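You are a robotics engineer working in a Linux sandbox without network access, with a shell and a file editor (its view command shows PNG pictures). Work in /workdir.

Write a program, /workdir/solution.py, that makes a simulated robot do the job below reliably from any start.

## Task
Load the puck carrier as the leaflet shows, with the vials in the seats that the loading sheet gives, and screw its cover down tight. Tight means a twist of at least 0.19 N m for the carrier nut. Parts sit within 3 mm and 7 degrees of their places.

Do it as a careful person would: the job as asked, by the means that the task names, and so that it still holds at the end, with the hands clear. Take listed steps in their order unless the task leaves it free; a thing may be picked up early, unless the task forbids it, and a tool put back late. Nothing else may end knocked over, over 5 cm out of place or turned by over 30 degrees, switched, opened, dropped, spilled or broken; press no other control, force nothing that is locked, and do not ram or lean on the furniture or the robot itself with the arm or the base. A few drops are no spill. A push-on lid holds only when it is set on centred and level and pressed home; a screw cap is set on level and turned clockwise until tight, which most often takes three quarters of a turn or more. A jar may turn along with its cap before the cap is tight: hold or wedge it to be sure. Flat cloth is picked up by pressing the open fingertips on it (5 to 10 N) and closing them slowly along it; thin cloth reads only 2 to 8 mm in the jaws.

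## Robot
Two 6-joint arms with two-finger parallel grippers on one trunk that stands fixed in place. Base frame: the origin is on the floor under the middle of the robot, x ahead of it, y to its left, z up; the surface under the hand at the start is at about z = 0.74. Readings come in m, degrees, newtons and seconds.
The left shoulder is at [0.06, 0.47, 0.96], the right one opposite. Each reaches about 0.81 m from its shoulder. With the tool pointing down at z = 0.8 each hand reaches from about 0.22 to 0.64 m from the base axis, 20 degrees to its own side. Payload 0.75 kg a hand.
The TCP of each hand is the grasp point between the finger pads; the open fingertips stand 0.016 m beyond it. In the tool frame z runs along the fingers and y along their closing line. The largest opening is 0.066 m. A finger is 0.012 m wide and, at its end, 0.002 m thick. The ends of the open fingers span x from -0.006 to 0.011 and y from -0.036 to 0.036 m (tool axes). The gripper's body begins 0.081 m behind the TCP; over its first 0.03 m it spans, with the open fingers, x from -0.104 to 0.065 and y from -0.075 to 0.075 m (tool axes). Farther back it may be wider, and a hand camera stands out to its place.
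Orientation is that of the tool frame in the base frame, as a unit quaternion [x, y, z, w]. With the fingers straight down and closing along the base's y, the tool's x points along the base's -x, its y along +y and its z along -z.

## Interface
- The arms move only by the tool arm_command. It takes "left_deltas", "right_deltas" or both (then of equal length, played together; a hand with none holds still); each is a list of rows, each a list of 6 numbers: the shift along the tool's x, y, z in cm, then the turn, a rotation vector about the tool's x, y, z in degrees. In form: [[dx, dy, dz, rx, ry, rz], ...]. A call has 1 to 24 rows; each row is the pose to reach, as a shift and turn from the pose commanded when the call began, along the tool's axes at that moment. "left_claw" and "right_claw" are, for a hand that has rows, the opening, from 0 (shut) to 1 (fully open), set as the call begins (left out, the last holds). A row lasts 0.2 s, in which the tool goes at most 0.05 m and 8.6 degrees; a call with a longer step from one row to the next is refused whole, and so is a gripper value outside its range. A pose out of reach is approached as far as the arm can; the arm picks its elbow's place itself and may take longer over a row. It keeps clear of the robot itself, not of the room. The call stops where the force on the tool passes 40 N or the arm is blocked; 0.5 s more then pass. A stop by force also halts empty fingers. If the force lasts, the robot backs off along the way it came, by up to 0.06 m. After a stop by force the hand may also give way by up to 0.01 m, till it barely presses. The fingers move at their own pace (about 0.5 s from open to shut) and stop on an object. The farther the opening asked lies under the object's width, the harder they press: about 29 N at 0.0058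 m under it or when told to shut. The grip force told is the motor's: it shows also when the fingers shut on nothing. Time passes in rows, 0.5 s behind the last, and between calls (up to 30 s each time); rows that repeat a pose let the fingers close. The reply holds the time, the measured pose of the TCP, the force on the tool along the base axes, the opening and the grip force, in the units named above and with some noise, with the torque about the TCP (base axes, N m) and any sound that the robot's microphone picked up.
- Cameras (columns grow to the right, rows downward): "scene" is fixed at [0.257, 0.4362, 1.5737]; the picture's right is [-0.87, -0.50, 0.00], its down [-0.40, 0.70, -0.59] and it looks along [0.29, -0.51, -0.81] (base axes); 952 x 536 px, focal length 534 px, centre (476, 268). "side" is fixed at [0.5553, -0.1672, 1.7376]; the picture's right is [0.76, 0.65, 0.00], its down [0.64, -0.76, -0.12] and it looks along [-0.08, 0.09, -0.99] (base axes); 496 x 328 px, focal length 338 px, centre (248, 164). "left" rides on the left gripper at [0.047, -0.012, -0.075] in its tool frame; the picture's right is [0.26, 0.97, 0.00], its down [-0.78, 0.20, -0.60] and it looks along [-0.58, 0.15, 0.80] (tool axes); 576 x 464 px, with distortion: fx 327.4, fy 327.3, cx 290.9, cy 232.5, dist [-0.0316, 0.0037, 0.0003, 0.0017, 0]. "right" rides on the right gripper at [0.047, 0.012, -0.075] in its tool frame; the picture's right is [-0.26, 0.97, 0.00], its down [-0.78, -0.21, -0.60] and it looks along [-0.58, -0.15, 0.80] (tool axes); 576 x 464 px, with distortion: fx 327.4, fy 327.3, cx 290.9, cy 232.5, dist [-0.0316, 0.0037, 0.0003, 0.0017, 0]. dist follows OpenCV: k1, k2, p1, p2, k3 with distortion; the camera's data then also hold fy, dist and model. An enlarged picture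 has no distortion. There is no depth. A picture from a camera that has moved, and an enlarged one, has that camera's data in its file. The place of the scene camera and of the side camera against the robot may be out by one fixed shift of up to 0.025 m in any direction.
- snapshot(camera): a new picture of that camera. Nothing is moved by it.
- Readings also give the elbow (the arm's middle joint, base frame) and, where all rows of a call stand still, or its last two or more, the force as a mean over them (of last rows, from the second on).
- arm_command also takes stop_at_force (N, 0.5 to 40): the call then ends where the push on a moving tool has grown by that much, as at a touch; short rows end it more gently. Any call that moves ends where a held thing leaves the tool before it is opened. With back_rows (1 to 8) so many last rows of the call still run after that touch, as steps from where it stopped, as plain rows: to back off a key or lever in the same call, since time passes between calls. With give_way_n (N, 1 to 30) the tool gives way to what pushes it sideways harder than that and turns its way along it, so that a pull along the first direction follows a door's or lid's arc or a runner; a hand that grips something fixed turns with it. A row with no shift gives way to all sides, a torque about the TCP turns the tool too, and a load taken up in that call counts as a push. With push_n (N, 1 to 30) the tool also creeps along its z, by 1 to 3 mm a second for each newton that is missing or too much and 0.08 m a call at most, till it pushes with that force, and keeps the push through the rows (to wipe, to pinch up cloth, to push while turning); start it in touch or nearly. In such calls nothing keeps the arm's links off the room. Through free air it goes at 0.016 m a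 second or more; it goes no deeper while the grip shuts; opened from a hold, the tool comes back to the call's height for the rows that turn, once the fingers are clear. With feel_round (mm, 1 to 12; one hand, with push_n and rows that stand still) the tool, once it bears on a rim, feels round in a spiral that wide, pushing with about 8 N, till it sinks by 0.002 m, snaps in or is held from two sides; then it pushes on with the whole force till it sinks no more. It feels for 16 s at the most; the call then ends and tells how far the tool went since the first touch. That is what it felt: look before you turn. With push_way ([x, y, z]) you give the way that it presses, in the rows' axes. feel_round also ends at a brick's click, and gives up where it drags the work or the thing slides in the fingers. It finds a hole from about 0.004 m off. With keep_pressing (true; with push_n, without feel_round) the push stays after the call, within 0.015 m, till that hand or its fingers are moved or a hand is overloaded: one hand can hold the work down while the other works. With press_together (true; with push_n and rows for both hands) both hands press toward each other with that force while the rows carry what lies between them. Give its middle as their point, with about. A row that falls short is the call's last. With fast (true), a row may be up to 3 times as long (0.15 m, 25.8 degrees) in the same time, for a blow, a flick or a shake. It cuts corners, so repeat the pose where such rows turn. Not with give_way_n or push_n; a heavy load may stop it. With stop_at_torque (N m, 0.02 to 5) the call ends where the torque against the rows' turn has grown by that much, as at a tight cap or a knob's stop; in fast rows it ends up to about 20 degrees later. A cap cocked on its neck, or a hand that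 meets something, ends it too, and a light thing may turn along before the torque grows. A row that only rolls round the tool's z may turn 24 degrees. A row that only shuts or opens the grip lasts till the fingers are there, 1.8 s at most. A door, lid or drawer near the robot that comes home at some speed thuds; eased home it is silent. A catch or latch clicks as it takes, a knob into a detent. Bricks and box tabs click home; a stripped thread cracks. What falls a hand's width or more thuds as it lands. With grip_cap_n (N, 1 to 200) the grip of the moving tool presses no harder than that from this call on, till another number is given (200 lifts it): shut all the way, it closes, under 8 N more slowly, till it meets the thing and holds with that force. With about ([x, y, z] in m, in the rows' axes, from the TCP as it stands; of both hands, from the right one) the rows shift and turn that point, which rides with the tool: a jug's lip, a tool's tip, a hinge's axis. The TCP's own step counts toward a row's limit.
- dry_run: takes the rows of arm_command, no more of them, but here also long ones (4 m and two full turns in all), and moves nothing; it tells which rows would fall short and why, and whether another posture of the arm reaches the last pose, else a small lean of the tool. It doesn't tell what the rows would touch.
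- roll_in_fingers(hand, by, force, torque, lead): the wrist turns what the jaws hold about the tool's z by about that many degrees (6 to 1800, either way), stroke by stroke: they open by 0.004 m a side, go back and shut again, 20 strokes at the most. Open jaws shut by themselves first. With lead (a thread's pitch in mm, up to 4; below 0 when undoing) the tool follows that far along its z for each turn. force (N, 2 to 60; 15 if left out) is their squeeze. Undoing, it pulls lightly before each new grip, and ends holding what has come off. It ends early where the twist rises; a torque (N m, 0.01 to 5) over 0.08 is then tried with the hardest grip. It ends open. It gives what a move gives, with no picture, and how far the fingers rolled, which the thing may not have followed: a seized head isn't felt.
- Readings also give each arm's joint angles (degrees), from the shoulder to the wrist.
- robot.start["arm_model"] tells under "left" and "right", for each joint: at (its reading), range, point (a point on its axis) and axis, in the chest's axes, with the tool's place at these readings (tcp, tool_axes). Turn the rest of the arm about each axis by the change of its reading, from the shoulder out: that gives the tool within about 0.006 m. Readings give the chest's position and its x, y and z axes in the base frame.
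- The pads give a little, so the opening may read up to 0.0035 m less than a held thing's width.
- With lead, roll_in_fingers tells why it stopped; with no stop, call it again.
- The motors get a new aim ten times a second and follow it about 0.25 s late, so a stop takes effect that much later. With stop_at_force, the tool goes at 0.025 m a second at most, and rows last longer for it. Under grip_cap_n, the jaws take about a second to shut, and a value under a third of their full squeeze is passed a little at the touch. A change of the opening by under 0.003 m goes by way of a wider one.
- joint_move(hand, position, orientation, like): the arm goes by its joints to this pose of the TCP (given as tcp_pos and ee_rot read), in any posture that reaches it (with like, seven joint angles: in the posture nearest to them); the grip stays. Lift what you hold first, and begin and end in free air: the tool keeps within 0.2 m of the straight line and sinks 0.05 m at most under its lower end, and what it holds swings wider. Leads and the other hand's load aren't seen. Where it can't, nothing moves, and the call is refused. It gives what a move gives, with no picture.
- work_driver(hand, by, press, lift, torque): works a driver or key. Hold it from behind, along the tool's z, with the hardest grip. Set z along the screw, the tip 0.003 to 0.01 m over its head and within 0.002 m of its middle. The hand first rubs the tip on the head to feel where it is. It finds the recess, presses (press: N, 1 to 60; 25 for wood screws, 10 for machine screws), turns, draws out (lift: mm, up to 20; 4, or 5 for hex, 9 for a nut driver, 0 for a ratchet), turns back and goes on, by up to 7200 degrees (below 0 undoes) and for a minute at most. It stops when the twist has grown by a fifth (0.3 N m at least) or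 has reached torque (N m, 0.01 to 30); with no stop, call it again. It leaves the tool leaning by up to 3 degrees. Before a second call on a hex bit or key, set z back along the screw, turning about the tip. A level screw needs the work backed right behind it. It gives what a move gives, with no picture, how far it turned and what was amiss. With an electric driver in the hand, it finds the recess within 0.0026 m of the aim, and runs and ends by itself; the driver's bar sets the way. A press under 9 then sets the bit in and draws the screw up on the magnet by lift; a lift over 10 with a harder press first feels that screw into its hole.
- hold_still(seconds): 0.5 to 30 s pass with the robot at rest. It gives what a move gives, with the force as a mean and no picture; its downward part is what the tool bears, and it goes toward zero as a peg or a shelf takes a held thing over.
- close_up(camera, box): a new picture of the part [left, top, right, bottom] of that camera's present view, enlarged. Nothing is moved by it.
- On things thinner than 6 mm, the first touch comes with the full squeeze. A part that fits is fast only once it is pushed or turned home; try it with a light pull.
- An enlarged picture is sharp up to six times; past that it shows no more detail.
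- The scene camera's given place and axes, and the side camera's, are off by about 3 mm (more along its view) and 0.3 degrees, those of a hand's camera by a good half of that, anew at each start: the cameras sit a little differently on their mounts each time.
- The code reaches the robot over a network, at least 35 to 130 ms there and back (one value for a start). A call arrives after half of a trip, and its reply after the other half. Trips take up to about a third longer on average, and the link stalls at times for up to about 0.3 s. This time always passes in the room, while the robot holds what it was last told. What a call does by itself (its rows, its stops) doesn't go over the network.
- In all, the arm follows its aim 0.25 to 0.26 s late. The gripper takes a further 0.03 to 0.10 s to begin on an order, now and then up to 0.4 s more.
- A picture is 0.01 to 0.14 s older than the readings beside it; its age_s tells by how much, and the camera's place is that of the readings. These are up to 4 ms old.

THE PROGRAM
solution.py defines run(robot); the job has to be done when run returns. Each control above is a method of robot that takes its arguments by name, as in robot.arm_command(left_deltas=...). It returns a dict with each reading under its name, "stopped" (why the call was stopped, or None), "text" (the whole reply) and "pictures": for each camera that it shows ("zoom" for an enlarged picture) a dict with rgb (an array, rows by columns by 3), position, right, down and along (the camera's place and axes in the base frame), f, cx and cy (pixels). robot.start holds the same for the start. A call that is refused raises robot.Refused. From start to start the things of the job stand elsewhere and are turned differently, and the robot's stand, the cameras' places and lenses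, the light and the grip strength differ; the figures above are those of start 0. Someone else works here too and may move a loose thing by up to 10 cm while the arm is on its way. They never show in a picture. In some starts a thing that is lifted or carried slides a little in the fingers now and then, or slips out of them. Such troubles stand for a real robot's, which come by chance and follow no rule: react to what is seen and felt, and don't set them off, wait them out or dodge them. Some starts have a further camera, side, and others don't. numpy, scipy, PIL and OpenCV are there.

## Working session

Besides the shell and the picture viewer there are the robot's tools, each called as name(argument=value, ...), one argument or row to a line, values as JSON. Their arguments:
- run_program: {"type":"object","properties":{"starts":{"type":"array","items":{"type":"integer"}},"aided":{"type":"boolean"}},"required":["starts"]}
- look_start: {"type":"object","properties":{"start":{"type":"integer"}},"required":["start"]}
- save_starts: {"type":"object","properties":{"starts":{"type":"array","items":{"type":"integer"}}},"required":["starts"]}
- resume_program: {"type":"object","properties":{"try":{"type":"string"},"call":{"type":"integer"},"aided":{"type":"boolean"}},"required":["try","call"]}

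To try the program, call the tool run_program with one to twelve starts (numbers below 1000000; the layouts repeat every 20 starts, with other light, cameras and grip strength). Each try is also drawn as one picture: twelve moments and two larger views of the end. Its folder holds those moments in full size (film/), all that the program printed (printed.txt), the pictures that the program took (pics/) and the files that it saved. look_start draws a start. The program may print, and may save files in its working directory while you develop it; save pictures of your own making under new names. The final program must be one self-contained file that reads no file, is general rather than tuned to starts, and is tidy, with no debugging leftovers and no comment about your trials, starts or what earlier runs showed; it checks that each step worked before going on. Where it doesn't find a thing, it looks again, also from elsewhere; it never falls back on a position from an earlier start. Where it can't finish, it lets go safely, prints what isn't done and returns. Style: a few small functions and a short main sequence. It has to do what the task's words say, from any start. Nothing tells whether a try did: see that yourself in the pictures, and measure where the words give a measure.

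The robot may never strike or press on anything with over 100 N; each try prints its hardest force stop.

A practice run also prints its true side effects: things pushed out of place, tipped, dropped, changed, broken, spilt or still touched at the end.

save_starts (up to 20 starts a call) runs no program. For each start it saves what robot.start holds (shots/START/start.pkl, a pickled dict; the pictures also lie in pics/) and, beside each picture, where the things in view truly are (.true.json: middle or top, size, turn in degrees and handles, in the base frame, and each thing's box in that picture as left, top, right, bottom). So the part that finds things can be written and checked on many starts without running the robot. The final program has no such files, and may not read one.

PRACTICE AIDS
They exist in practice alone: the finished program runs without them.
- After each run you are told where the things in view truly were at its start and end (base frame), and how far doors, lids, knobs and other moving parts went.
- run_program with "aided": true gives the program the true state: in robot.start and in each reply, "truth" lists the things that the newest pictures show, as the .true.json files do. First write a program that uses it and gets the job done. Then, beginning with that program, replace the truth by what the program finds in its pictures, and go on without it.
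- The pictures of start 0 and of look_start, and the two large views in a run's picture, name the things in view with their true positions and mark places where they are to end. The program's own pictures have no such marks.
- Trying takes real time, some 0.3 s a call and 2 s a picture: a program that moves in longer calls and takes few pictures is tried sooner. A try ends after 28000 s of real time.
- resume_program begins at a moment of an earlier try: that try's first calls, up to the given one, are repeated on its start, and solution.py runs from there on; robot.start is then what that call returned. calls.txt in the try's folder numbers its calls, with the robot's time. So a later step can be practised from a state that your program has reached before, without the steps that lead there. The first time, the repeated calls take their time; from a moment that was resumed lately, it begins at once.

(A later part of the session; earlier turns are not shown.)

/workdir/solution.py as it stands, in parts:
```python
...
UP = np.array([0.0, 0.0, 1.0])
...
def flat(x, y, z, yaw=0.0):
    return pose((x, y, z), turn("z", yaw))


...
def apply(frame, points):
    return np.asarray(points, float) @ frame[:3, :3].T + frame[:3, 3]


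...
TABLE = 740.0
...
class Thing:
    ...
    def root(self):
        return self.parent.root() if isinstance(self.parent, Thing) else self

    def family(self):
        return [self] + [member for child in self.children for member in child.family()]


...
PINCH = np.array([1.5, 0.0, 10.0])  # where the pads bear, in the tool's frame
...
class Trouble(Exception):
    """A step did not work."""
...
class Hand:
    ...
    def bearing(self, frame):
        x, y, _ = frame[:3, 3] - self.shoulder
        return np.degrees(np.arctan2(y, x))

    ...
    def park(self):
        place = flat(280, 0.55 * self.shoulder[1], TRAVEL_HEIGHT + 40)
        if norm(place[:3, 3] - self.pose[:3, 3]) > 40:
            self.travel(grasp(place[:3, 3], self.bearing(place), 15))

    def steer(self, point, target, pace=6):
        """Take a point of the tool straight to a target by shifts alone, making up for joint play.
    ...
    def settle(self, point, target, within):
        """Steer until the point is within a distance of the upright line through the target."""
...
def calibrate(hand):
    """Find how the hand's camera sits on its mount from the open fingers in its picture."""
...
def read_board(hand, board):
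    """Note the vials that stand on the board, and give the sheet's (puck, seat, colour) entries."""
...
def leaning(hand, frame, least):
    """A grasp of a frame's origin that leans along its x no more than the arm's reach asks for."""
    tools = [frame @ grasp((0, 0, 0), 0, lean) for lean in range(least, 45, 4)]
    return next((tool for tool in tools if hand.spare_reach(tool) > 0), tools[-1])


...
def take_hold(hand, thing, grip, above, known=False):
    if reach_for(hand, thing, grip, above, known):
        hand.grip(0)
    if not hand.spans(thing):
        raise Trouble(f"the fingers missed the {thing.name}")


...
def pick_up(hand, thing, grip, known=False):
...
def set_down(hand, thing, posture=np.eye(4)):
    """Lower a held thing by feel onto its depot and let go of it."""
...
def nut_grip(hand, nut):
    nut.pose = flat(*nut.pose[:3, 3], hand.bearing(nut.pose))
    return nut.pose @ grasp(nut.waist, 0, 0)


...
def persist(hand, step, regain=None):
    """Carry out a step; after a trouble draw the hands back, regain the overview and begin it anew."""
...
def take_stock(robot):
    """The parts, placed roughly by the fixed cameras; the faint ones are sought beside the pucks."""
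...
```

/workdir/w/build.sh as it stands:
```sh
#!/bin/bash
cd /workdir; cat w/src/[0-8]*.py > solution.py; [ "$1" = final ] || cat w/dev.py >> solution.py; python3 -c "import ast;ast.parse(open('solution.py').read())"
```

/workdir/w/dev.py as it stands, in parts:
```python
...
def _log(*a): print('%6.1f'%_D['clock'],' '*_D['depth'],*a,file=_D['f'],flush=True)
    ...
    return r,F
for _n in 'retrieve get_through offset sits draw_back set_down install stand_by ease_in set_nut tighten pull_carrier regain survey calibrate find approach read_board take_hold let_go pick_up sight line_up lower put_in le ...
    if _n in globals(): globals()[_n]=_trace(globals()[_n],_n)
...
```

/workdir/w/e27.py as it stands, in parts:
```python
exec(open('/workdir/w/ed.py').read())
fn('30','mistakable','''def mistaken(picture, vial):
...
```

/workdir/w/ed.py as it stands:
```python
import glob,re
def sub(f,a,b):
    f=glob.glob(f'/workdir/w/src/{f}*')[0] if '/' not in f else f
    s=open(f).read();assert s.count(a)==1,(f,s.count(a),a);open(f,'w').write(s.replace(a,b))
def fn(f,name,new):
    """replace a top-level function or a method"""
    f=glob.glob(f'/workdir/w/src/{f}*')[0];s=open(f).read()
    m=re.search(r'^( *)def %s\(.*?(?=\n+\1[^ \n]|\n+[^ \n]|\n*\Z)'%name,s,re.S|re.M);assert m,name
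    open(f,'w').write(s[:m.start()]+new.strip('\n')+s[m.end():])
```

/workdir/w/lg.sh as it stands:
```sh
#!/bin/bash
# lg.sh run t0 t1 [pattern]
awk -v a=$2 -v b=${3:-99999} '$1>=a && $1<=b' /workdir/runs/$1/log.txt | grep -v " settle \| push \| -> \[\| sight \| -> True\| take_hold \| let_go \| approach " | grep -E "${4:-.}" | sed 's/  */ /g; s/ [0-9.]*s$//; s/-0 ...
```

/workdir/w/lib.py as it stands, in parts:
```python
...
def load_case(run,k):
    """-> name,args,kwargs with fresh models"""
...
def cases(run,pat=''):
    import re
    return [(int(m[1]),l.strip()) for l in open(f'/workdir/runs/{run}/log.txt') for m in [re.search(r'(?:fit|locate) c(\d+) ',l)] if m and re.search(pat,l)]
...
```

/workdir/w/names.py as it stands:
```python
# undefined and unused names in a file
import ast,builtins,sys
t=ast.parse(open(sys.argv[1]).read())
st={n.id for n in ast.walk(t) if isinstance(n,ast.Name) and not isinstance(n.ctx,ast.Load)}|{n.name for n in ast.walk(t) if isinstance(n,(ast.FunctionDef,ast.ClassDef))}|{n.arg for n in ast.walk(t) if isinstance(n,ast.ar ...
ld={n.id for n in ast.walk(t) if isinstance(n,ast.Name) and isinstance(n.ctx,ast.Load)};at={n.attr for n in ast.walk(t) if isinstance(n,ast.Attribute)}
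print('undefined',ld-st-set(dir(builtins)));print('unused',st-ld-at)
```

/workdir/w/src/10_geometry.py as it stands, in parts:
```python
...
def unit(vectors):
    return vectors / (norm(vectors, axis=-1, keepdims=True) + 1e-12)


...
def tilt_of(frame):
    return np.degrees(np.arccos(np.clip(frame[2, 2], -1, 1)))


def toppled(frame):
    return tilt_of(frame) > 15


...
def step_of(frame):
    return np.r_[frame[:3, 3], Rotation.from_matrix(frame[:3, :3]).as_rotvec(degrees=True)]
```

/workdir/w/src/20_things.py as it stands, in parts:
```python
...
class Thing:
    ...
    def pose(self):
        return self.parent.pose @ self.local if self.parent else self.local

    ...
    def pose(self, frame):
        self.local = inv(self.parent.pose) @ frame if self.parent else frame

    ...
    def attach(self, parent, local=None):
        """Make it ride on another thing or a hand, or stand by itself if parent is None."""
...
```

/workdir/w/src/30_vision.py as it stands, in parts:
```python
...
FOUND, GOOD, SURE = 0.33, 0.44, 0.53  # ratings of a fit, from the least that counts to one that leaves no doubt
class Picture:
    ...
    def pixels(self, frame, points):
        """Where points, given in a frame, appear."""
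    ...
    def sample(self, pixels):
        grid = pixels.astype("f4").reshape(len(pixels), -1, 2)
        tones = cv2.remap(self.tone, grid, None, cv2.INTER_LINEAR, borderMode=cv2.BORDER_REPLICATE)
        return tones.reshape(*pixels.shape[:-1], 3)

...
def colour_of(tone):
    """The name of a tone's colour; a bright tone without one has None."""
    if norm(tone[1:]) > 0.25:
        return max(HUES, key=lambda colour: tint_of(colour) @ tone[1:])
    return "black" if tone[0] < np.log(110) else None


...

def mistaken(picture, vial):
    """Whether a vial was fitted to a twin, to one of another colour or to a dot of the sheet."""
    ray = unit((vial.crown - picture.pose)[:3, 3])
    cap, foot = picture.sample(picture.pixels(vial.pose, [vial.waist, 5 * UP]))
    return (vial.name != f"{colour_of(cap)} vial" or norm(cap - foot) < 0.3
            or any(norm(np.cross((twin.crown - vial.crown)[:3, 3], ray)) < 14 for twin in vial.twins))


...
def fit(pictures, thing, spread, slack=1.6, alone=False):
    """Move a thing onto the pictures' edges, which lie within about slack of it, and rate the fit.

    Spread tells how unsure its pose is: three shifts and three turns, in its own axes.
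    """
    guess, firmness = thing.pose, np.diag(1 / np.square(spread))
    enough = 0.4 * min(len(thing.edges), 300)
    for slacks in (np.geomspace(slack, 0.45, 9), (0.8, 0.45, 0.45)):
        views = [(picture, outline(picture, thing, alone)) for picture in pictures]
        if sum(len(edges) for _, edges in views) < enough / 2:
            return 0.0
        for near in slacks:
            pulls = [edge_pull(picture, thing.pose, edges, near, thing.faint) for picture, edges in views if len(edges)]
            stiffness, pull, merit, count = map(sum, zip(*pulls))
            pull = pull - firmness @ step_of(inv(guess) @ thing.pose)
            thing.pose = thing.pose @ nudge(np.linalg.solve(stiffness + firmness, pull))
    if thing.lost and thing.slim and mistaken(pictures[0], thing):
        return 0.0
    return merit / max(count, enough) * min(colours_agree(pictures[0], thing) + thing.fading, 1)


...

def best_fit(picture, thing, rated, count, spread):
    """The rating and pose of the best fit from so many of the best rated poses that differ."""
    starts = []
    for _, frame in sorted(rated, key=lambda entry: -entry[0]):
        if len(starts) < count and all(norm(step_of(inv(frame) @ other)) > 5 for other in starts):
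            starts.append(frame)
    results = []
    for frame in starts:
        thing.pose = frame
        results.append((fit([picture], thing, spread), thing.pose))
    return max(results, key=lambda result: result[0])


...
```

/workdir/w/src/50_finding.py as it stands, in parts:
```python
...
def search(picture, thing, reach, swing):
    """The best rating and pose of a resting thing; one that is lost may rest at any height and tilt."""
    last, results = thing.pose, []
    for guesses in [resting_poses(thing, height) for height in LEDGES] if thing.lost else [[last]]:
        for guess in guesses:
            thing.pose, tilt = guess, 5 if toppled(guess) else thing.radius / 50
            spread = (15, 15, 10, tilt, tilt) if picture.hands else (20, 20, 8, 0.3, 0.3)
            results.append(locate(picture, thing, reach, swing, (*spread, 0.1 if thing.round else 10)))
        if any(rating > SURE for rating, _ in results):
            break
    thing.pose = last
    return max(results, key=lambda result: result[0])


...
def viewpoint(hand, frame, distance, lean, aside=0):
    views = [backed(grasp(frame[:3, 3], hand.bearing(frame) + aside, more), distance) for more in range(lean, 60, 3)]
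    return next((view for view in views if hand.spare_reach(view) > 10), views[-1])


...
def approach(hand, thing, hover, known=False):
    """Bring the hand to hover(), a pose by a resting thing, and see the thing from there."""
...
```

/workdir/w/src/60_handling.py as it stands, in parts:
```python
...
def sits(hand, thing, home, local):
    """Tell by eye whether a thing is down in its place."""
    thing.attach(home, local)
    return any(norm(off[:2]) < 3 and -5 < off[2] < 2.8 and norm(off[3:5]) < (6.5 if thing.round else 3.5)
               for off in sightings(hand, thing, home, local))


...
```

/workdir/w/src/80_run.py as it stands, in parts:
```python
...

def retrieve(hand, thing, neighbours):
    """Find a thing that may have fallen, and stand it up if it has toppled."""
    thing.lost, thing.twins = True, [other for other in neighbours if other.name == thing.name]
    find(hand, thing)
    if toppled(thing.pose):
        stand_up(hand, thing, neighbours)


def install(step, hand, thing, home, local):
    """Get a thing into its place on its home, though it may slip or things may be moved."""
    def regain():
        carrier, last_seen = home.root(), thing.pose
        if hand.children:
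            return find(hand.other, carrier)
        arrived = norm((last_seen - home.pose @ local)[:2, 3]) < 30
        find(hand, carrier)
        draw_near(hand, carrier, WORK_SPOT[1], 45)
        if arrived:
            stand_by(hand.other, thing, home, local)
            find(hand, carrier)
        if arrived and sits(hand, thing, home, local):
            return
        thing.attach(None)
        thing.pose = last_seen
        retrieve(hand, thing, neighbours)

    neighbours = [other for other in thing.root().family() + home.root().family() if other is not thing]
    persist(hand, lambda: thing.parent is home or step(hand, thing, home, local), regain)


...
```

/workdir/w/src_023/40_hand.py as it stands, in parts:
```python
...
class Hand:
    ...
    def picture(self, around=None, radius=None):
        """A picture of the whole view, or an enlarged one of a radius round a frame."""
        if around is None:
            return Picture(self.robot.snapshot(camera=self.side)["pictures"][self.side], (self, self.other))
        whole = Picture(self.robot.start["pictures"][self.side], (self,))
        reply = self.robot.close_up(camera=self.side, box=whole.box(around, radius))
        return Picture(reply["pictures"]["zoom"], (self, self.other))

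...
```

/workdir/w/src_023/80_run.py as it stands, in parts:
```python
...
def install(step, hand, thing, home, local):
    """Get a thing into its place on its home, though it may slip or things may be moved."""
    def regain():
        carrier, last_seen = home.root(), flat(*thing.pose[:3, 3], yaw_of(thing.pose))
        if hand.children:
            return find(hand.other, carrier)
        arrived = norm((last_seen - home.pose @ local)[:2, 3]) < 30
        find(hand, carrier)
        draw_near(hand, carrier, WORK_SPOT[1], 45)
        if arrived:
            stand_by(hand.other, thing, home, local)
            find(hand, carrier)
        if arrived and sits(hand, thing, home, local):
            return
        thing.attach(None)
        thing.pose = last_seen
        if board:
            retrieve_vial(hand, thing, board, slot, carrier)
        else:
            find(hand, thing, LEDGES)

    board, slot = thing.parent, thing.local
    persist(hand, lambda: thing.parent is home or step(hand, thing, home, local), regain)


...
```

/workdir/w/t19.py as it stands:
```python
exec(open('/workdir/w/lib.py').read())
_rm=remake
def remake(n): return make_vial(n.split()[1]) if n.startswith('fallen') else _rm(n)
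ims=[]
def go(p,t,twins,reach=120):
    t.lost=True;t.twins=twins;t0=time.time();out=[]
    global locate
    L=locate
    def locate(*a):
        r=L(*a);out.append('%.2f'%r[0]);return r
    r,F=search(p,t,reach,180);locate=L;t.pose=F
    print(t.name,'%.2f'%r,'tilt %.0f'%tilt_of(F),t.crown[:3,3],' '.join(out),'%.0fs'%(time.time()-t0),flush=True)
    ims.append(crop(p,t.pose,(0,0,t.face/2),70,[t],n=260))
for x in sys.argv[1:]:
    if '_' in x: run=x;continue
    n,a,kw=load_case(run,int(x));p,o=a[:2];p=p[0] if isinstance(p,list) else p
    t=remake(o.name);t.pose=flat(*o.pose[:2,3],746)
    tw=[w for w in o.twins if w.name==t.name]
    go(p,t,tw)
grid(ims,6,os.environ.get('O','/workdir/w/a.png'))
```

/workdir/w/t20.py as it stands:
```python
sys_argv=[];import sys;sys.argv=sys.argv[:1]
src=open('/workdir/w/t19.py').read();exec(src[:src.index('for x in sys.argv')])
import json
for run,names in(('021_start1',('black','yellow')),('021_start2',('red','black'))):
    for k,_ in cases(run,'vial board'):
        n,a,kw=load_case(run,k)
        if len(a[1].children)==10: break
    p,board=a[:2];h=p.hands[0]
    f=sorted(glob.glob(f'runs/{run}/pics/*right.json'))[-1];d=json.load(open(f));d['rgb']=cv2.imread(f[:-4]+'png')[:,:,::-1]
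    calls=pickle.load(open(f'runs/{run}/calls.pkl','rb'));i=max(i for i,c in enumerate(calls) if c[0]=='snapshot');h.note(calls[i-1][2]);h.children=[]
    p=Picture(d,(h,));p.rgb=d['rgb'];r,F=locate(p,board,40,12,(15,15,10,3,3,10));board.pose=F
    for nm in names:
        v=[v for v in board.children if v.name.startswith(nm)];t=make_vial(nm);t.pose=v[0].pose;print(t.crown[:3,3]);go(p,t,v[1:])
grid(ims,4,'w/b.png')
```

View /workdir/w/a.png

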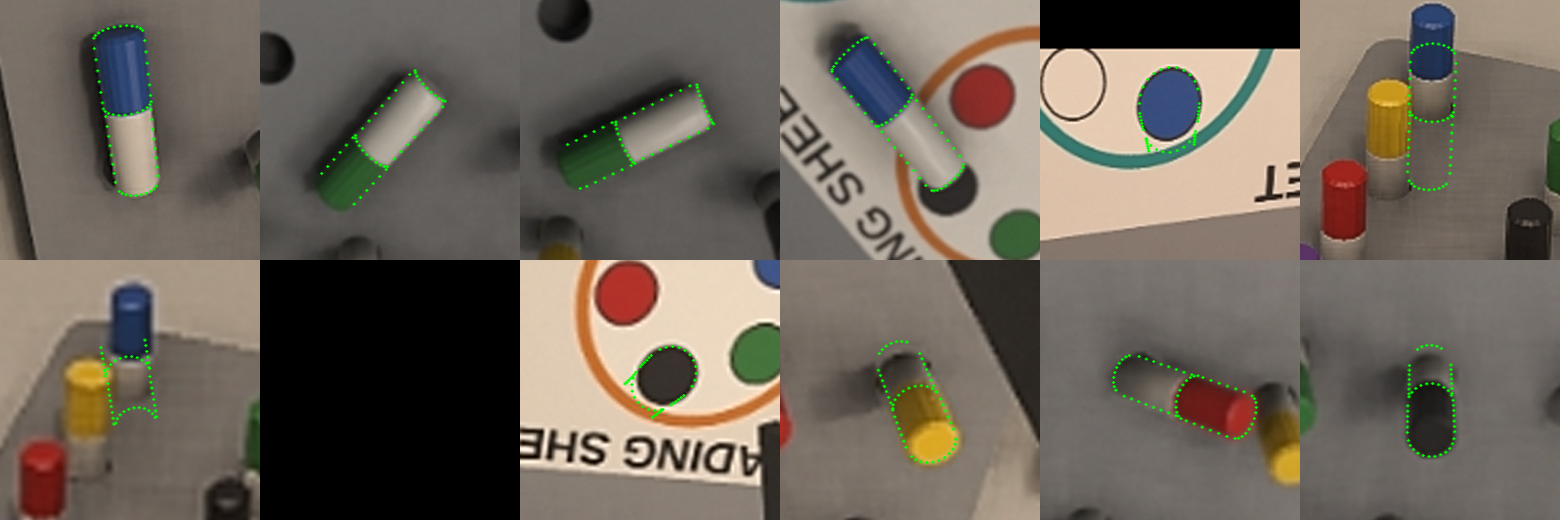

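```bash
cd /workdir && cat > w/e28.py <<'EOF'
exec(open('/workdir/w/ed.py').read())
fn('30','mistaken','''def mistaken(picture, thing):
    """Whether a lost vial is being fitted to another vial or, end on, to what may be a dot of the sheet."""
    if not (thing.lost and thing.slim):
        return False
    ray = unit((thing.crown - picture.pose)[:3, 3])
    cap = colour_of(picture.sample(picture.pixels(thing.pose, [thing.waist]))[0])
    return (thing.name != f"{cap} vial" or abs(ray @ thing.pose[:3, 2]) > 0.91
            or any(norm(np.cross((twin.crown - thing.crown)[:3, 3], ray)) < 14 for twin in thing.twins))
''')
sub('30','thing.lost and thing.slim and mistaken(','mistaken(')
fn('30','best_fit','''def best_fit(picture, thing, rated, count, spread):
    """The rating and pose of the best fit from so many of the best rated poses that differ."""
    starts, results = [], [(0.0, rated[0][1])]
    for _, frame in sorted(rated, key=lambda entry: -entry[0]):
        thing.pose = frame
        if all(norm(step_of(inv(frame) @ other)) > 5 for other in starts) and not mistaken(picture, thing):
            starts.append(frame)
            results.append((fit([picture], thing, spread), thing.pose))
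        if len(starts) == count:
            break
    return max(results, key=lambda result: result[0])
''')
EOF
python3 w/e28.py; (python3 w/t20.py > w/o1.txt 2>&1 &) ; python3 w/t19.py 022_start1 157 022_start2 248 511 023_start5 425 284 479 023_start3 184 305; cat w/o1.txt; grep -l 'shots' w/t*.py
```

```text
blue vial 0.74 tilt 87 [ 520.22 -346.04  757.47] 0.00 0.46 0.74 9s
green vial 0.69 tilt 0 [ 578.23 -320.57  781.96] 0.69 0.45 0.40 22s
red vial 0.67 tilt 0 [ 597.39 -235.09  776.74] 0.67 0.49 0.48 12s
green vial 0.61 tilt 90 [ 553.38 -322.23  758.48] 0.31 0.51 0.61 9s
blue vial 0.61 tilt 92 [ 463.76 -250.26  753.48] 0.16 0.52 0.61 8s
green vial 0.64 tilt 90 [ 550.8  -316.11  752.71] 0.49 0.55 0.64 3s
blue vial 0.56 tilt 34 [ 489.94 -331.75  806.67] 0.00 0.37 0.30 0.00 0.46 0.28 0.00 0.56 0.24 45s
blue vial 0.45 tilt 90 [ 604.08 -470.4   784.86] 0.00 0.24 0.00 0.00 0.25 0.00 0.00 0.00 0.45 0.24 0.16 0.43 2s
[ 553.27 -265.64  775.91]
black vial 0.55 tilt 78 [ 604.39 -179.83  748.76] 0.00 0.42 0.55 6s
[ 546.73 -189.92  776.12]
yellow vial 0.53 tilt 0 [ 556.65 -180.71  756.76] 0.53 0.41 0.51 0.50 0.35 0.49 0.44 0.24 0.48 0.26 0.25 0.41 25s
[ 595.54 -252.11  776.06]
red vial 0.61 tilt 43 [ 591.89 -232.48  769.08] 0.00 0.61 0.50 3s
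[ 591.69 -289.91  776.12]
black vial 0.56 tilt 0 [ 599.87 -288.27  759.03] 0.56 0.44 0.54 3s
w/tr.py
```

```bash
cd /workdir && cat > w/e29.py <<'EOF'
exec(open('/workdir/w/ed.py').read())
sub('30','''or, end on, to what may be a dot of the sheet.''','''or, from right above, to a dot of the sheet.''')
sub('30','abs(ray @ thing.pose[:3, 2]) > 0.91','(ray[2] < -0.91 and not toppled(thing.pose))')
sub('50','''            results.append(locate(picture, thing, reach, swing, (*spread''','''            near = 30 if thing.slim and 15 < tilt_of(guess) < 60 else reach  # a vial leans only in its slot
            results.append(locate(picture, thing, near, swing, (*spread''')
EOF
python3 w/e29.py; (python3 w/t20.py > w/o1.txt 2>&1 &) ; python3 w/t19.py 023_start3 184 305 861 880; cat w/o1.txt; ls shots | head -30; grep -l "start.pkl" w/*.py
```

```text
blue vial 0.30 tilt 85 [ 499.34 -324.21  755.59] 0.00 0.00 0.30 0.00 0.00 0.28 0.00 0.00 0.24 0.03 0.00 0.28 52s
blue vial 0.45 tilt 90 [ 604.08 -470.4   784.86] 0.00 0.00 0.00 0.00 0.00 0.00 0.00 0.00 0.45 0.24 0.00 0.43 2s
nut 0.42 tilt 0 [531.05 227.09 784.05] 0.40 0.40 0.41 0.37 0.42 0.32 0.42 0.32 25s
nut 0.55 tilt 45 [543.82 234.62 765.19] 0.33 0.55 2s
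[ 553.27 -265.64  775.91]
black vial 0.60 tilt 36 [ 545.96 -277.83  769.72] 0.00 0.60 0.55 3s
[ 546.73 -189.92  776.12]
yellow vial 0.61 tilt 31 [ 525.54 -203.79  807.7 ] 0.53 0.38 0.51 0.50 0.41 0.49 0.44 0.61 0.48 12s
[ 595.54 -252.11  776.06]
red vial 0.62 tilt 44 [ 592.75 -232.03  767.68] 0.00 0.62 0.50 3s
[ 591.69 -289.91  776.12]
black vial 0.56 tilt 0 [ 599.87 -288.27  759.03] 0.56 0.43 0.54 2s
0
1
10
11
12
13
14
15
16
17
18
19
2
3
4
5
6
7
8
9
w/fing.py
w/mont.py
```

```bash
cd /workdir && cat > w/e30.py <<'EOF'
exec(open('/workdir/w/ed.py').read())
sub('50','rating > SURE for rating, _ in results','rating > GOOD for rating, _ in results')
sub('80','''def retrieve(''','''def back_in_slot(hand, vial, board, slot):
    vial.attach(board, slot)
    picture = approach(hand, board, lambda: viewpoint(hand, vial.crown, 60, 5), known=True)
    return fit([picture], vial, (0.5, 0.5, 0.5, 2, 2, 0.1)) > GOOD


def retrieve(''')
sub('80','''        if arrived and sits(hand, thing, home, local):
''','''        if (arrived and sits(hand, thing, home, local)) or (board and back_in_slot(hand, thing, board, slot)):
''')
sub('80','''    neighbours = [''','''    board, slot = thing.parent, thing.local
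    neighbours = [''')
EOF
python3 w/e30.py; cat > w/t21.py <<'EOF'
# re-run the nut surveys and looks of earlier runs with the present code
exec(open('/workdir/w/lib.py').read())
import re
for run in sorted(os.listdir('runs')):
    if run[:3] not in('018','019'): continue
    out=[]
    for k,l in cases(run,r'locate.* nut \((110|40|20)')[:4]:
        n,a,kw=load_case(run,k);r,F=search(*a[:4])
        m=re.search(r'r=(\S+) \[(\S+) (\S+) (\S+)',l);o=np.array(m.groups(),float)
        out.append('%d: %.2f>%.2f d%.0f'%(a[2],o[0],r,norm(F[:3,3]-o[1:])))
    print(run,' | '.join(out),flush=True)
EOF
python3 w/t21.py; grep -n 'install.*vial\|install.*nut' runs/023_start5/log.txt | cut -c1-120
```

```text
018_start10 110: 0.53>0.52 d2
018_start12 110: 0.46>0.48 d3 | 40: 0.50>0.50 d0 | 20: 0.50>0.50 d0 | 20: 0.51>0.50 d1
018_start16 110: 0.51>0.51 d1 | 40: 0.46>0.46 d2 | 20: 0.46>0.47 d1 | 20: 0.48>0.47 d0
018_start19 110: 0.54>0.54 d3 | 40: 0.53>0.53 d5 | 20: 0.50>0.50 d0 | 20: 0.52>0.51 d0
018_start20 110: 0.54>0.54 d2 | 40: 0.54>0.53 d0 | 20: 0.52>0.53 d0 | 20: 0.55>0.53 d0
018_start21 110: 0.59>0.58 d1
018_start23 110: 0.73>0.73 d0 | 40: 0.45>0.45 d2 | 20: 0.48>0.47 d0 | 20: 0.50>0.48 d0
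018_start7 110: 0.55>0.55 d0 | 40: 0.45>0.44 d15 | 20: 0.48>0.49 d0 | 20: 0.50>0.50 d0
019_start10 110: 0.53>0.52 d3 | 40: 0.45>0.42 d4 | 20: 0.49>0.47 d0 | 20: 0.48>0.48 d0
019_start16 110: 0.51>0.52 d1 | 40: 0.48>0.48 d0 | 20: 0.52>0.50 d0 | 20: 0.48>0.48 d5
019_start21 110: 0.58>0.58 d0 | 40: 0.51>0.49 d4 | 20: 0.48>0.47 d0 | 20: 0.48>0.47 d0
019_start24 110: 0.51>0.50 d1 | 40: 0.51>0.50 d3 | 20: 0.50>0.50 d0 | 20: 0.49>0.48 d1
019_start25 110: 0.53>0.53 d1 | 40: 0.49>0.49 d0 | 20: 0.49>0.48 d0
019_start26 110: 0.56>0.56 d0 | 40: 0.48>0.48 d0 | 20: 0.50>0.49 d0
019_start28 110: 0.50>0.50 d0 | 40: 0.43>0.43 d2 | 20: 0.46>0.47 d0 | 20: 0.48>0.48 d5
019_start29 110: 0.55>0.55 d1 | 40: 0.48>0.48 d0 | 20: 0.49>0.48 d5 | 20: 0.50>0.50 d0
554: 359.9  install  right blue vial teal puck [-6.5 20.0 6.0 0.0 0.0] @call 264 c148
1103: 746.1  install  right green vial teal puck [-21.0 0.0 6.0 0.0 0.0] @call 523 c387
1456:1004.5  install  right yellow vial teal puck [-6.5 -20.0 6.0 0.0 0.0] @call 698 c524
1845:1250.7  install  right red vial teal puck [17.0 -12.3 6.0 0.0 0.0] @call 899 c658
1947:1301.4  install  right blue vial orange puck [17.0 12.3 6.0 0.0 0.0] @call 942 c696
2068:1363.3  install  right yellow vial orange puck [-6.5 20.0 6.0 0.0 0.0] @call 993 c743
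2163:1414.5  install  right red vial orange puck [-21.0 0.0 6.0 0.0 0.0] @call 1029 c780
2264:1470.0  install  right black vial orange puck [-6.5 -20.0 6.0 0.0 0.0] @call 1071 c817
2359:1516.2  install  right green vial orange puck [17.0 -12.3 6.0 0.0 0.0] @call 1107 c855
2727:1707.3  install  left nut carrier [0.0 0.0 71.5 0.0 0.0] @call 1249 c1000
```

```bash
cd /workdir && cat > w/x_rec.py <<'EOF'
def load_carrier(robot,left,right):
    for hand in (left, right):
        hand.park();calibrate(hand)
    carrier, board, pucks, cover, nut = take_stock(robot)
    def cycle(hand,thing,grip,spoil,after):
        board_,slot=thing.parent,thing.local;nb=[o for o in thing.root().family()+[carrier] if o is not thing];first=[1]
        def regain():
            last=thing.pose
            if hand.children or board_ and back_in_slot(hand,thing,board_,slot): return
            thing.attach(None);thing.pose=last;retrieve(hand,thing,nb)
        def step():
            if first:
                first.pop();spoil();_log('!! DROP',thing.name);hand.grip(hand.opening+8);hand.steer(PINCH,apply(hand.pose,PINCH)+UP*30);raise Trouble('test '+thing.name)
            pick_up(hand,thing,grip,known=True);after()
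        persist(hand,step,regain)
    nut.depot=flat(380,150,TABLE,-90)
    def spoil():
        pick_up(left,nut,lambda:nut_grip(left,nut));left.settle(nut.local[:3,3],nut.pose[:3,3]+[3.5,2,-25],.7)
    cycle(left,nut,lambda:nut_grip(left,nut),spoil,lambda:set_down(left,nut))
    left.park();read_board(right,board)
    vs=list(board.children)
    for i,(k,aside,shift) in enumerate([(2,0,19),(4,60,-19),(8,0,-19),(0,0,0),(5,0,0)]):
        vial=vs[k]
        def grip(aside=0):
            vial.pose = flat(*vial.pose[:3, 3], right.bearing(vial.pose)+aside)
            return leaning(right, vial.pose @ pose(vial.waist), 20)
        def spoil():
            if not shift:
                pick_up(right,vial,grip,known=True);return right.settle(vial.local[:3,3],vial.pose[:3,3]+[3,-3.5,0],.7)
            take_hold(right,vial,lambda:grip(aside),28,True);vial.attach(right);p=apply(right.pose,PINCH)
            right.settle(PINCH,p+UP*6,1);right.steer(PINCH,p+UP*2+shift*vial.pose[:3,0],3)
        def after():
            vial.depot=flat(330,-200-40*i,TABLE,60);set_down(right,vial)
        cycle(right,vial,grip,spoil,after)
    yield 'pucks'
EOF
sed -i "s/'retrieve get_through/'retrieve back_in_slot get_through/" w/dev.py; w/build.sh; python3 w/names.py solution.py; cat w/x_rec.py >> solution.py
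```

```text
undefined set()
unused {'kw', '_restore', '_', '__getattr__'}
```

run_program(
  starts=[3,5],
  aided=true,
)

```text
start 3: the program ran to its end; ended at 737 s after 565 calls; force stops 0; side effects: none; picture: runs/024_start3/film.png
truly, at the start (base frame, m): puck carrier middle [0.528, -0.046, 0.779], turned -99.0 degrees; orange vial puck middle [0.483, 0.165, 0.763], turned 81.0 degrees; teal vial puck middle [0.489, 0.285, 0.763], turned -87.0 degrees; red sample vial middle [0.625, -0.276, 0.763], turned 93.0 degrees; yellow sample vial middle [0.57, -0.203, 0.763], turned 93.0 degrees; blue sample vial middle [0.579, -0.355, 0.763], turned 93.0 degrees; green sample vial middle [0.62, -0.2, 0.763], turned 93.0 degrees; black sample vial middle [0.575, -0.279, 0.763], turned 93.0 degrees; green sample vial middle [0.577, -0.317, 0.763], turned 93.0 degrees; blue sample vial middle [0.629, -0.352, 0.763], turned 93.0 degrees; red sample vial middle [0.572, -0.241, 0.763], turned 93.0 degrees; yellow sample vial middle [0.627, -0.314, 0.763], turned 93.0 degrees; carrier cover middle [0.614, 0.219, 0.763], turned -93.0 degrees; carrier nut middle [0.541, 0.223, 0.76], turned 87.0 degrees; vial board middle [0.54, -0.281, 0.746], turned -87.0 degrees; puck board middle [0.546, 0.222, 0.75], turned -93.0 degrees
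truly, at the end (base frame, m): puck carrier middle [0.528, -0.046, 0.779], turned -99.0 degrees; orange vial puck middle [0.483, 0.165, 0.763], turned 81.0 degrees; teal vial puck middle [0.486, 0.255, 0.763], turned -88.0 degrees; red sample vial middle [0.623, -0.279, 0.763], turned 92.0 degrees; yellow sample vial middle [0.478, -0.265, 0.758], turned 30.0 degrees; blue sample vial middle [0.333, -0.237, 0.76], turned 167.0 degrees; green sample vial middle [0.62, -0.203, 0.763], turned 92.0 degrees; black sample vial middle [0.332, -0.196, 0.76], turned -158.0 degrees; green sample vial middle [0.575, -0.319, 0.763], turned 92.0 degrees; blue sample vial middle [0.626, -0.355, 0.763], turned 92.0 degrees; red sample vial middle [0.572, -0.243, 0.763], turned 92.0 degrees; yellow sample vial middle [0.333, -0.278, 0.76], turned -142.0 degrees; carrier cover middle [0.614, 0.219, 0.763], turned -93.0 degrees; carrier nut middle [0.381, 0.143, 0.748], turned -96.0 degrees; vial board middle [0.538, -0.283, 0.746], turned -88.0 degrees; puck board middle [0.546, 0.222, 0.75], turned -93.0 degrees
Trouble: test nut.
Trouble: test black vial.
Trouble: test blue vial.
Trouble: the right arm was stopped: stopped in row 2 (right hand): the held thing left the tool; the commanded pose is now the measured one.
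Trouble: test yellow vial.
Trouble: test yellow vial.
Trouble: the yellow vial is not to be seen.
Trouble: the hand does not get to the yellow vial.
Trouble: the fingers missed the yellow vial.
Trouble: the fingers missed the yellow vial.
Trouble: the fingers missed the yellow vial.
Trouble: the fingers missed the yellow vial.
Trouble: the fingers missed the yellow vial.
Giving up, since a step fails again and again. Not done: pucks, vials, cover, nut.

start 5: the program ran to its end; ended at 320 s after 243 calls; force stops 0; side effects: vial is still touched; picture: runs/024_start5/film.png
truly, at the start (base frame, m): puck carrier middle [0.528, -0.019, 0.779], turned -88.0 degrees; orange vial puck middle [0.478, 0.156, 0.763], turned 79.0 degrees; teal vial puck middle [0.488, 0.276, 0.763], turned -89.0 degrees; red sample vial middle [0.588, -0.274, 0.763], turned 81.0 degrees; yellow sample vial middle [0.55, -0.191, 0.763], turned 81.0 degrees; blue sample vial middle [0.527, -0.341, 0.763], turned 81.0 degrees; green sample vial middle [0.6, -0.199, 0.763], turned 81.0 degrees; black sample vial middle [0.539, -0.266, 0.763], turned 81.0 degrees; green sample vial middle [0.533, -0.304, 0.763], turned 81.0 degrees; blue sample vial middle [0.576, -0.349, 0.763], turned 81.0 degrees; red sample vial middle [0.544, -0.229, 0.763], turned 81.0 degrees; yellow sample vial middle [0.582, -0.311, 0.763], turned 81.0 degrees; carrier cover middle [0.611, 0.205, 0.763], turned -95.0 degrees; carrier nut middle [0.538, 0.211, 0.76], turned 85.0 degrees; puck board middle [0.543, 0.211, 0.75], turned -95.0 degrees; vial board middle [0.504, -0.261, 0.746], turned -99.0 degrees
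truly, at the end (base frame, m): puck carrier middle [0.528, -0.019, 0.779], turned -88.0 degrees; orange vial puck middle [0.478, 0.156, 0.763], turned 79.0 degrees; teal vial puck middle [0.488, 0.276, 0.763], turned -89.0 degrees; red sample vial middle [0.588, -0.274, 0.763], turned 81.0 degrees; yellow sample vial middle [0.55, -0.191, 0.763], turned 81.0 degrees; blue sample vial middle [0.527, -0.341, 0.763], turned 81.0 degrees; green sample vial middle [0.6, -0.199, 0.763], turned 81.0 degrees; black sample vial middle [0.41, -0.309, 0.876], turned -160.0 degrees; green sample vial middle [0.533, -0.304, 0.763], turned 81.0 degrees; blue sample vial middle [0.576, -0.349, 0.763], turned 81.0 degrees; red sample vial middle [0.544, -0.229, 0.763], turned 81.0 degrees; yellow sample vial middle [0.582, -0.311, 0.763], turned 81.0 degrees; carrier cover middle [0.611, 0.205, 0.763], turned -95.0 degrees; carrier nut middle [0.385, 0.159, 0.748], turned -86.0 degrees; vial board middle [0.504, -0.261, 0.746], turned -99.0 degrees; purple sample vial middle [0.594, -0.236, 0.763], turned 81.0 degrees
Trouble: test nut.
Trouble: test black vial.
Trouble: the right arm does not get where it is sent.
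Trouble: the right arm does not get where it is sent.
Trouble: the right arm does not get where it is sent.
Trouble: the right arm does not get where it is sent.
Trouble: the right arm does not get where it is sent.
Trouble: the right arm does not get where it is sent.
Trouble: the right arm does not get where it is sent.
Giving up, since a step fails again and again. Not done: pucks, vials, cover, nut.
```

```bash
cd /workdir; for s in 3 5; do echo == $s; W=105 w/lg.sh 024_start$s 15 9999 'locate.*(vial|nut) \(|fit c|!!|set_down|stand_up' | sed 's/ d \[.*//; s/locate //' | awk '!(/r=0\.[012]/ && /180/)' | head -$((s==3?78:34)); done
```

```text
== 3
 30.7 c15 P9 nut (40, 12) r=0.40 [534 229.9 759.5 0 0]
 33 c16 P10 nut (20, 6) r=0.48 [542.1 224.5 749.8 -26.9 0]
 34.1 c17 P11 nut (20, 6) r=0.46 [541.3 224.1 750.7 -27 0]
 52.2 !! DROP nut
 64.4 c18 P12 nut (120, 180) r=0.33 [477 172.8 710.3 -27 0]
 64.4 c19 P12 nut (120, 180) r=0.45 [544.1 229.8 755.4 -122.6 43.1]
 64.4 stand_up left nut (carrier)
 74.4 c20 P13 nut (20, 6) r=0.45 [543.6 226.5 758.7 -122.5 44.7]
 75.8 c21 P14 nut (20, 6) r=0.49 [542.7 226.4 758.6 -128.5 46]
 88.3 set_down left nut
 109.5 c22 P15 nut (20, 6) r=0.46 [390.4 153.6 736.6 -45 0]
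 110.6 c23 P16 nut (20, 6) r=0.47 [387.8 154.4 740.7 -43.8 0]
 111.7 c24 P17 nut (20, 6) r=0.50 [387.5 155.1 741.3 -43.9 0]
 120.4 set_down left nut
 156.4 !! DROP black vial
 168.5 fit c31 (P23) black vial r=0.33
 170 c32 P24 black vial (120, 180) r=0.52 [580 -276.7 757.7 20.5 0]
 170 c33 P24 black vial (30, 180) r=0.71 [573.5 -279.8 744.7 -151.2 33.2]
 170 c34 P24 black vial (120, 180) r=0.52 [578.1 -277.6 766.6 -164.4 89.9]
 170 stand_up right black vial (vial board,yellow vial,red vial,green vial,blue vial,green vial,purple vi
 180.2 c35 P25 black vial (30, 6) r=0.69 [573.5 -283.2 747.5 -148.3 33.4]
 189.8 set_down right black vial
 208.4 c36 P26 black vial (20, 6) r=0.61 [499.2 -289.1 746.8 22.9 0]
 209.4 c37 P27 black vial (20, 6) r=0.59 [498.8 -289.2 747.9 22.4 0]
 210.3 c38 P28 black vial (20, 6) r=0.59 [498.6 -289.7 747.8 22.4 0]
 218.8 set_down right black vial
 248.4 !! DROP blue vial
 261.5 fit c41 (P30) blue vial r=0.01
 264.3 c43 P31 blue vial (30, 180) r=0.75 [578.8 -352.4 746.3 72.6 44.5]
 264.3 c44 P31 blue vial (120, 180) r=0.35 [571.7 -340.6 752.3 -72 90.2]
 264.3 stand_up right blue vial (vial board,yellow vial,red vial,green vial,green vial,purple vial,red vi
 274.8 c45 P32 blue vial (30, 6) r=0.75 [577.4 -353.1 747.6 66.6 45.7]
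 275.8 c46 P33 blue vial (30, 6) r=0.75 [577.8 -352.2 746.7 72.3 47.5]
 284.4 set_down right blue vial
 289.2 !! Trouble('the right arm was stopped: stopped in row 2 (right hand): the held thing left the tool
 304.1 fit c50 (P36) blue vial r=0.02
 306.7 c51 P37 blue vial (120, 180) r=0.66 [500.1 -283.3 743.2 95.5 0]
 306.7 c52 P37 blue vial (30, 180) r=0.59 [505.7 -326.6 755.2 -7.4 34.4]
 306.7 c53 P37 blue vial (120, 180) r=0.42 [541.5 -268.1 749.3 20.1 88]
 315.3 c54 P38 blue vial (20, 6) r=0.56 [498.9 -284.7 748.1 23 0]
 316.3 c55 P39 blue vial (20, 6) r=0.59 [498.9 -284.4 747.1 22.9 0]
 325.7 set_down right blue vial
 354.4 !! DROP yellow vial
 365.5 fit c58 (P41) yellow vial r=0.02
 367.4 c60 P42 yellow vial (30, 180) r=0.81 [627.8 -315.9 745.8 19.3 31.3]
 367.4 stand_up right yellow vial (vial board,yellow vial,red vial,green vial,green vial,purple vial,red 
 375.8 c62 P43 yellow vial (30, 6) r=0.80 [627.7 -317.8 746.9 13.3 29.8]
 376.8 c63 P44 yellow vial (30, 6) r=0.75 [627.6 -317.5 746.7 7.3 30.1]
 388.5 set_down right yellow vial
 408.6 c64 P45 yellow vial (20, 6) r=0.59 [494.8 -283.9 746.7 22.9 0]
 409.5 c65 P46 yellow vial (20, 6) r=0.59 [494.5 -283.7 746.6 23.2 0]
 417.8 set_down right yellow vial
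 445.4 !! DROP yellow vial
 458.2 fit c70 (P50) yellow vial r=0.02
 460 c72 P51 yellow vial (30, 180) r=0.65 [564 -194.8 743.8 -9.6 38.3]
 460 c73 P51 yellow vial (120, 180) r=0.73 [573.2 -208.4 752.9 -38.1 85.9]
 460 stand_up right yellow vial (vial board,red vial,green vial,green vial,purple vial,red vial,blue vial
 466.2 c74 P52 yellow vial (20, 6) r=0.76 [573.9 -211.7 755.2 -38.3 85.6]
 467.3 c75 P53 yellow vial (20, 6) r=0.74 [573.3 -211.5 755.6 -44.4 85.2]
 476.2 set_down right yellow vial [-32 0 6 180 90]
 495.6 c76 P54 yellow vial (40, 12) r=0.53 [501.8 -315.6 756 94.6 94.1]
 501.8 c77 P55 yellow vial (20, 6) r=0.59 [498.4 -313.4 756.9 100.2 95.5]
 502.7 c78 P56 yellow vial (20, 6) r=0.60 [498.2 -313.1 756.6 94.1 95.9]
 512.4 set_down right yellow vial
 536.7 c79 P57 yellow vial (20, 6) r=0.06 [480.5 -296.7 764.2 22.9 0]
 539 c80 P58 yellow vial (40, 12) r=0.16 [485.2 -250.4 741.3 22.9 0]
 542.8 c83 P61 yellow vial (130, 180) r=0.50 [465.7 -232.6 755.1 22.9 0.1]
 545.7 c84 P62 yellow vial (40, 12) r=0.39 [443.4 -259.3 753.9 22.9 0]
 545.7 c85 P63 yellow vial (120, 180) r=0.41 [447.2 -321.1 758 22.9 0]
 549.3 c86 P64 yellow vial (130, 180) r=0.44 [337.2 -273.2 733.8 22.9 0.1]
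 549.3 c87 P65 yellow vial (130, 180) r=0.49 [466.1 -233.1 753.8 22.9 0]
 552.2 c88 P66 yellow vial (40, 12) r=0.25 [483.2 -243.9 746.5 22.9 0]
 555.6 c90 P68 yellow vial (400, 180) r=0.38 [337.1 -257.6 747.1 22.9 0.1]
 555.6 c91 P69 yellow vial (400, 180) r=0.57 [466.6 -234.1 751.8 22.9 0]
 558.7 c92 P70 yellow vial (40, 12) r=0.30 [478.6 -248.6 755.7 22.9 0]
 558.7 !! Trouble('the yellow vial is not to be seen')
 566.8 fit c95 (P72) yellow vial r=0.03
 569.6 c97 P73 yellow vial (30, 180) r=0.62 [482.6 -266.5 750.9 -10.9 39.9]
== 5
 28 c15 P9 nut (40, 12) r=0.43 [544.5 204.6 753.4 0 0]
 30.6 c16 P10 nut (20, 6) r=0.45 [537.8 206.6 756.7 -28.7 0]
 31.7 c17 P11 nut (20, 6) r=0.46 [537.1 206 757 -28.9 0]
 45 !! DROP nut
 56.7 c19 P12 nut (120, 180) r=0.44 [545.6 207.7 760.8 -138 43.5]
 56.7 stand_up left nut (carrier)
 65.5 c20 P13 nut (20, 6) r=0.45 [542.5 208.4 758.2 -137.8 45.5]
 67.1 c21 P14 nut (20, 6) r=0.47 [541.9 208.4 757.3 -137.8 45.4]
 76 set_down left nut
 98.5 c22 P15 nut (20, 6) r=0.46 [386.9 138.1 741.4 -45 0]
 101.2 c23 P16 nut (20, 6) r=0.44 [388 138.1 738.7 -45.4 0]
 110.3 set_down left nut
 154.5 !! DROP black vial
 168.7 fit c35 (P27) black vial r=0.27
 171.4 c37 P28 black vial (30, 180) r=0.50 [551.2 -263.5 742.7 -136.7 33]
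 171.4 c38 P28 black vial (120, 180) r=0.64 [542 -266.8 761.6 -147.5 88.7]
 171.4 stand_up right black vial (vial board,yellow vial,red vial,green vial,blue vial,green vial,purple 
 179.2 c39 P29 black vial (20, 6) r=0.63 [544.4 -272.1 763.1 7.3 90.5]
 189.9 set_down right black vial [-32 0 6 180 90]
 206.3 c40 P30 black vial (40, 12) r=0.57 [447.7 -286.1 758.6 82.1 90.6]
 213.1 c41 P31 black vial (20, 6) r=0.65 [464.1 -290.3 767 82.3 91.2]
 216 c42 P32 black vial (20, 6) r=0.65 [463.2 -292 767.1 86.5 93.2]
 228.9 set_down right black vial
 241.7 !! Trouble('the right arm does not get where it is sent')
 242.5 set_down right black vial
 252.5 !! Trouble('the right arm does not get where it is sent')
 253.3 set_down right black vial
 263.4 !! Trouble('the right arm does not get where it is sent')
 264.2 set_down right black vial
 274.2 !! Trouble('the right arm does not get where it is sent')
 275 set_down right black vial
 285.1 !! Trouble('the right arm does not get where it is sent')
 285.9 set_down right black vial
 296 !! Trouble('the right arm does not get where it is sent')
```

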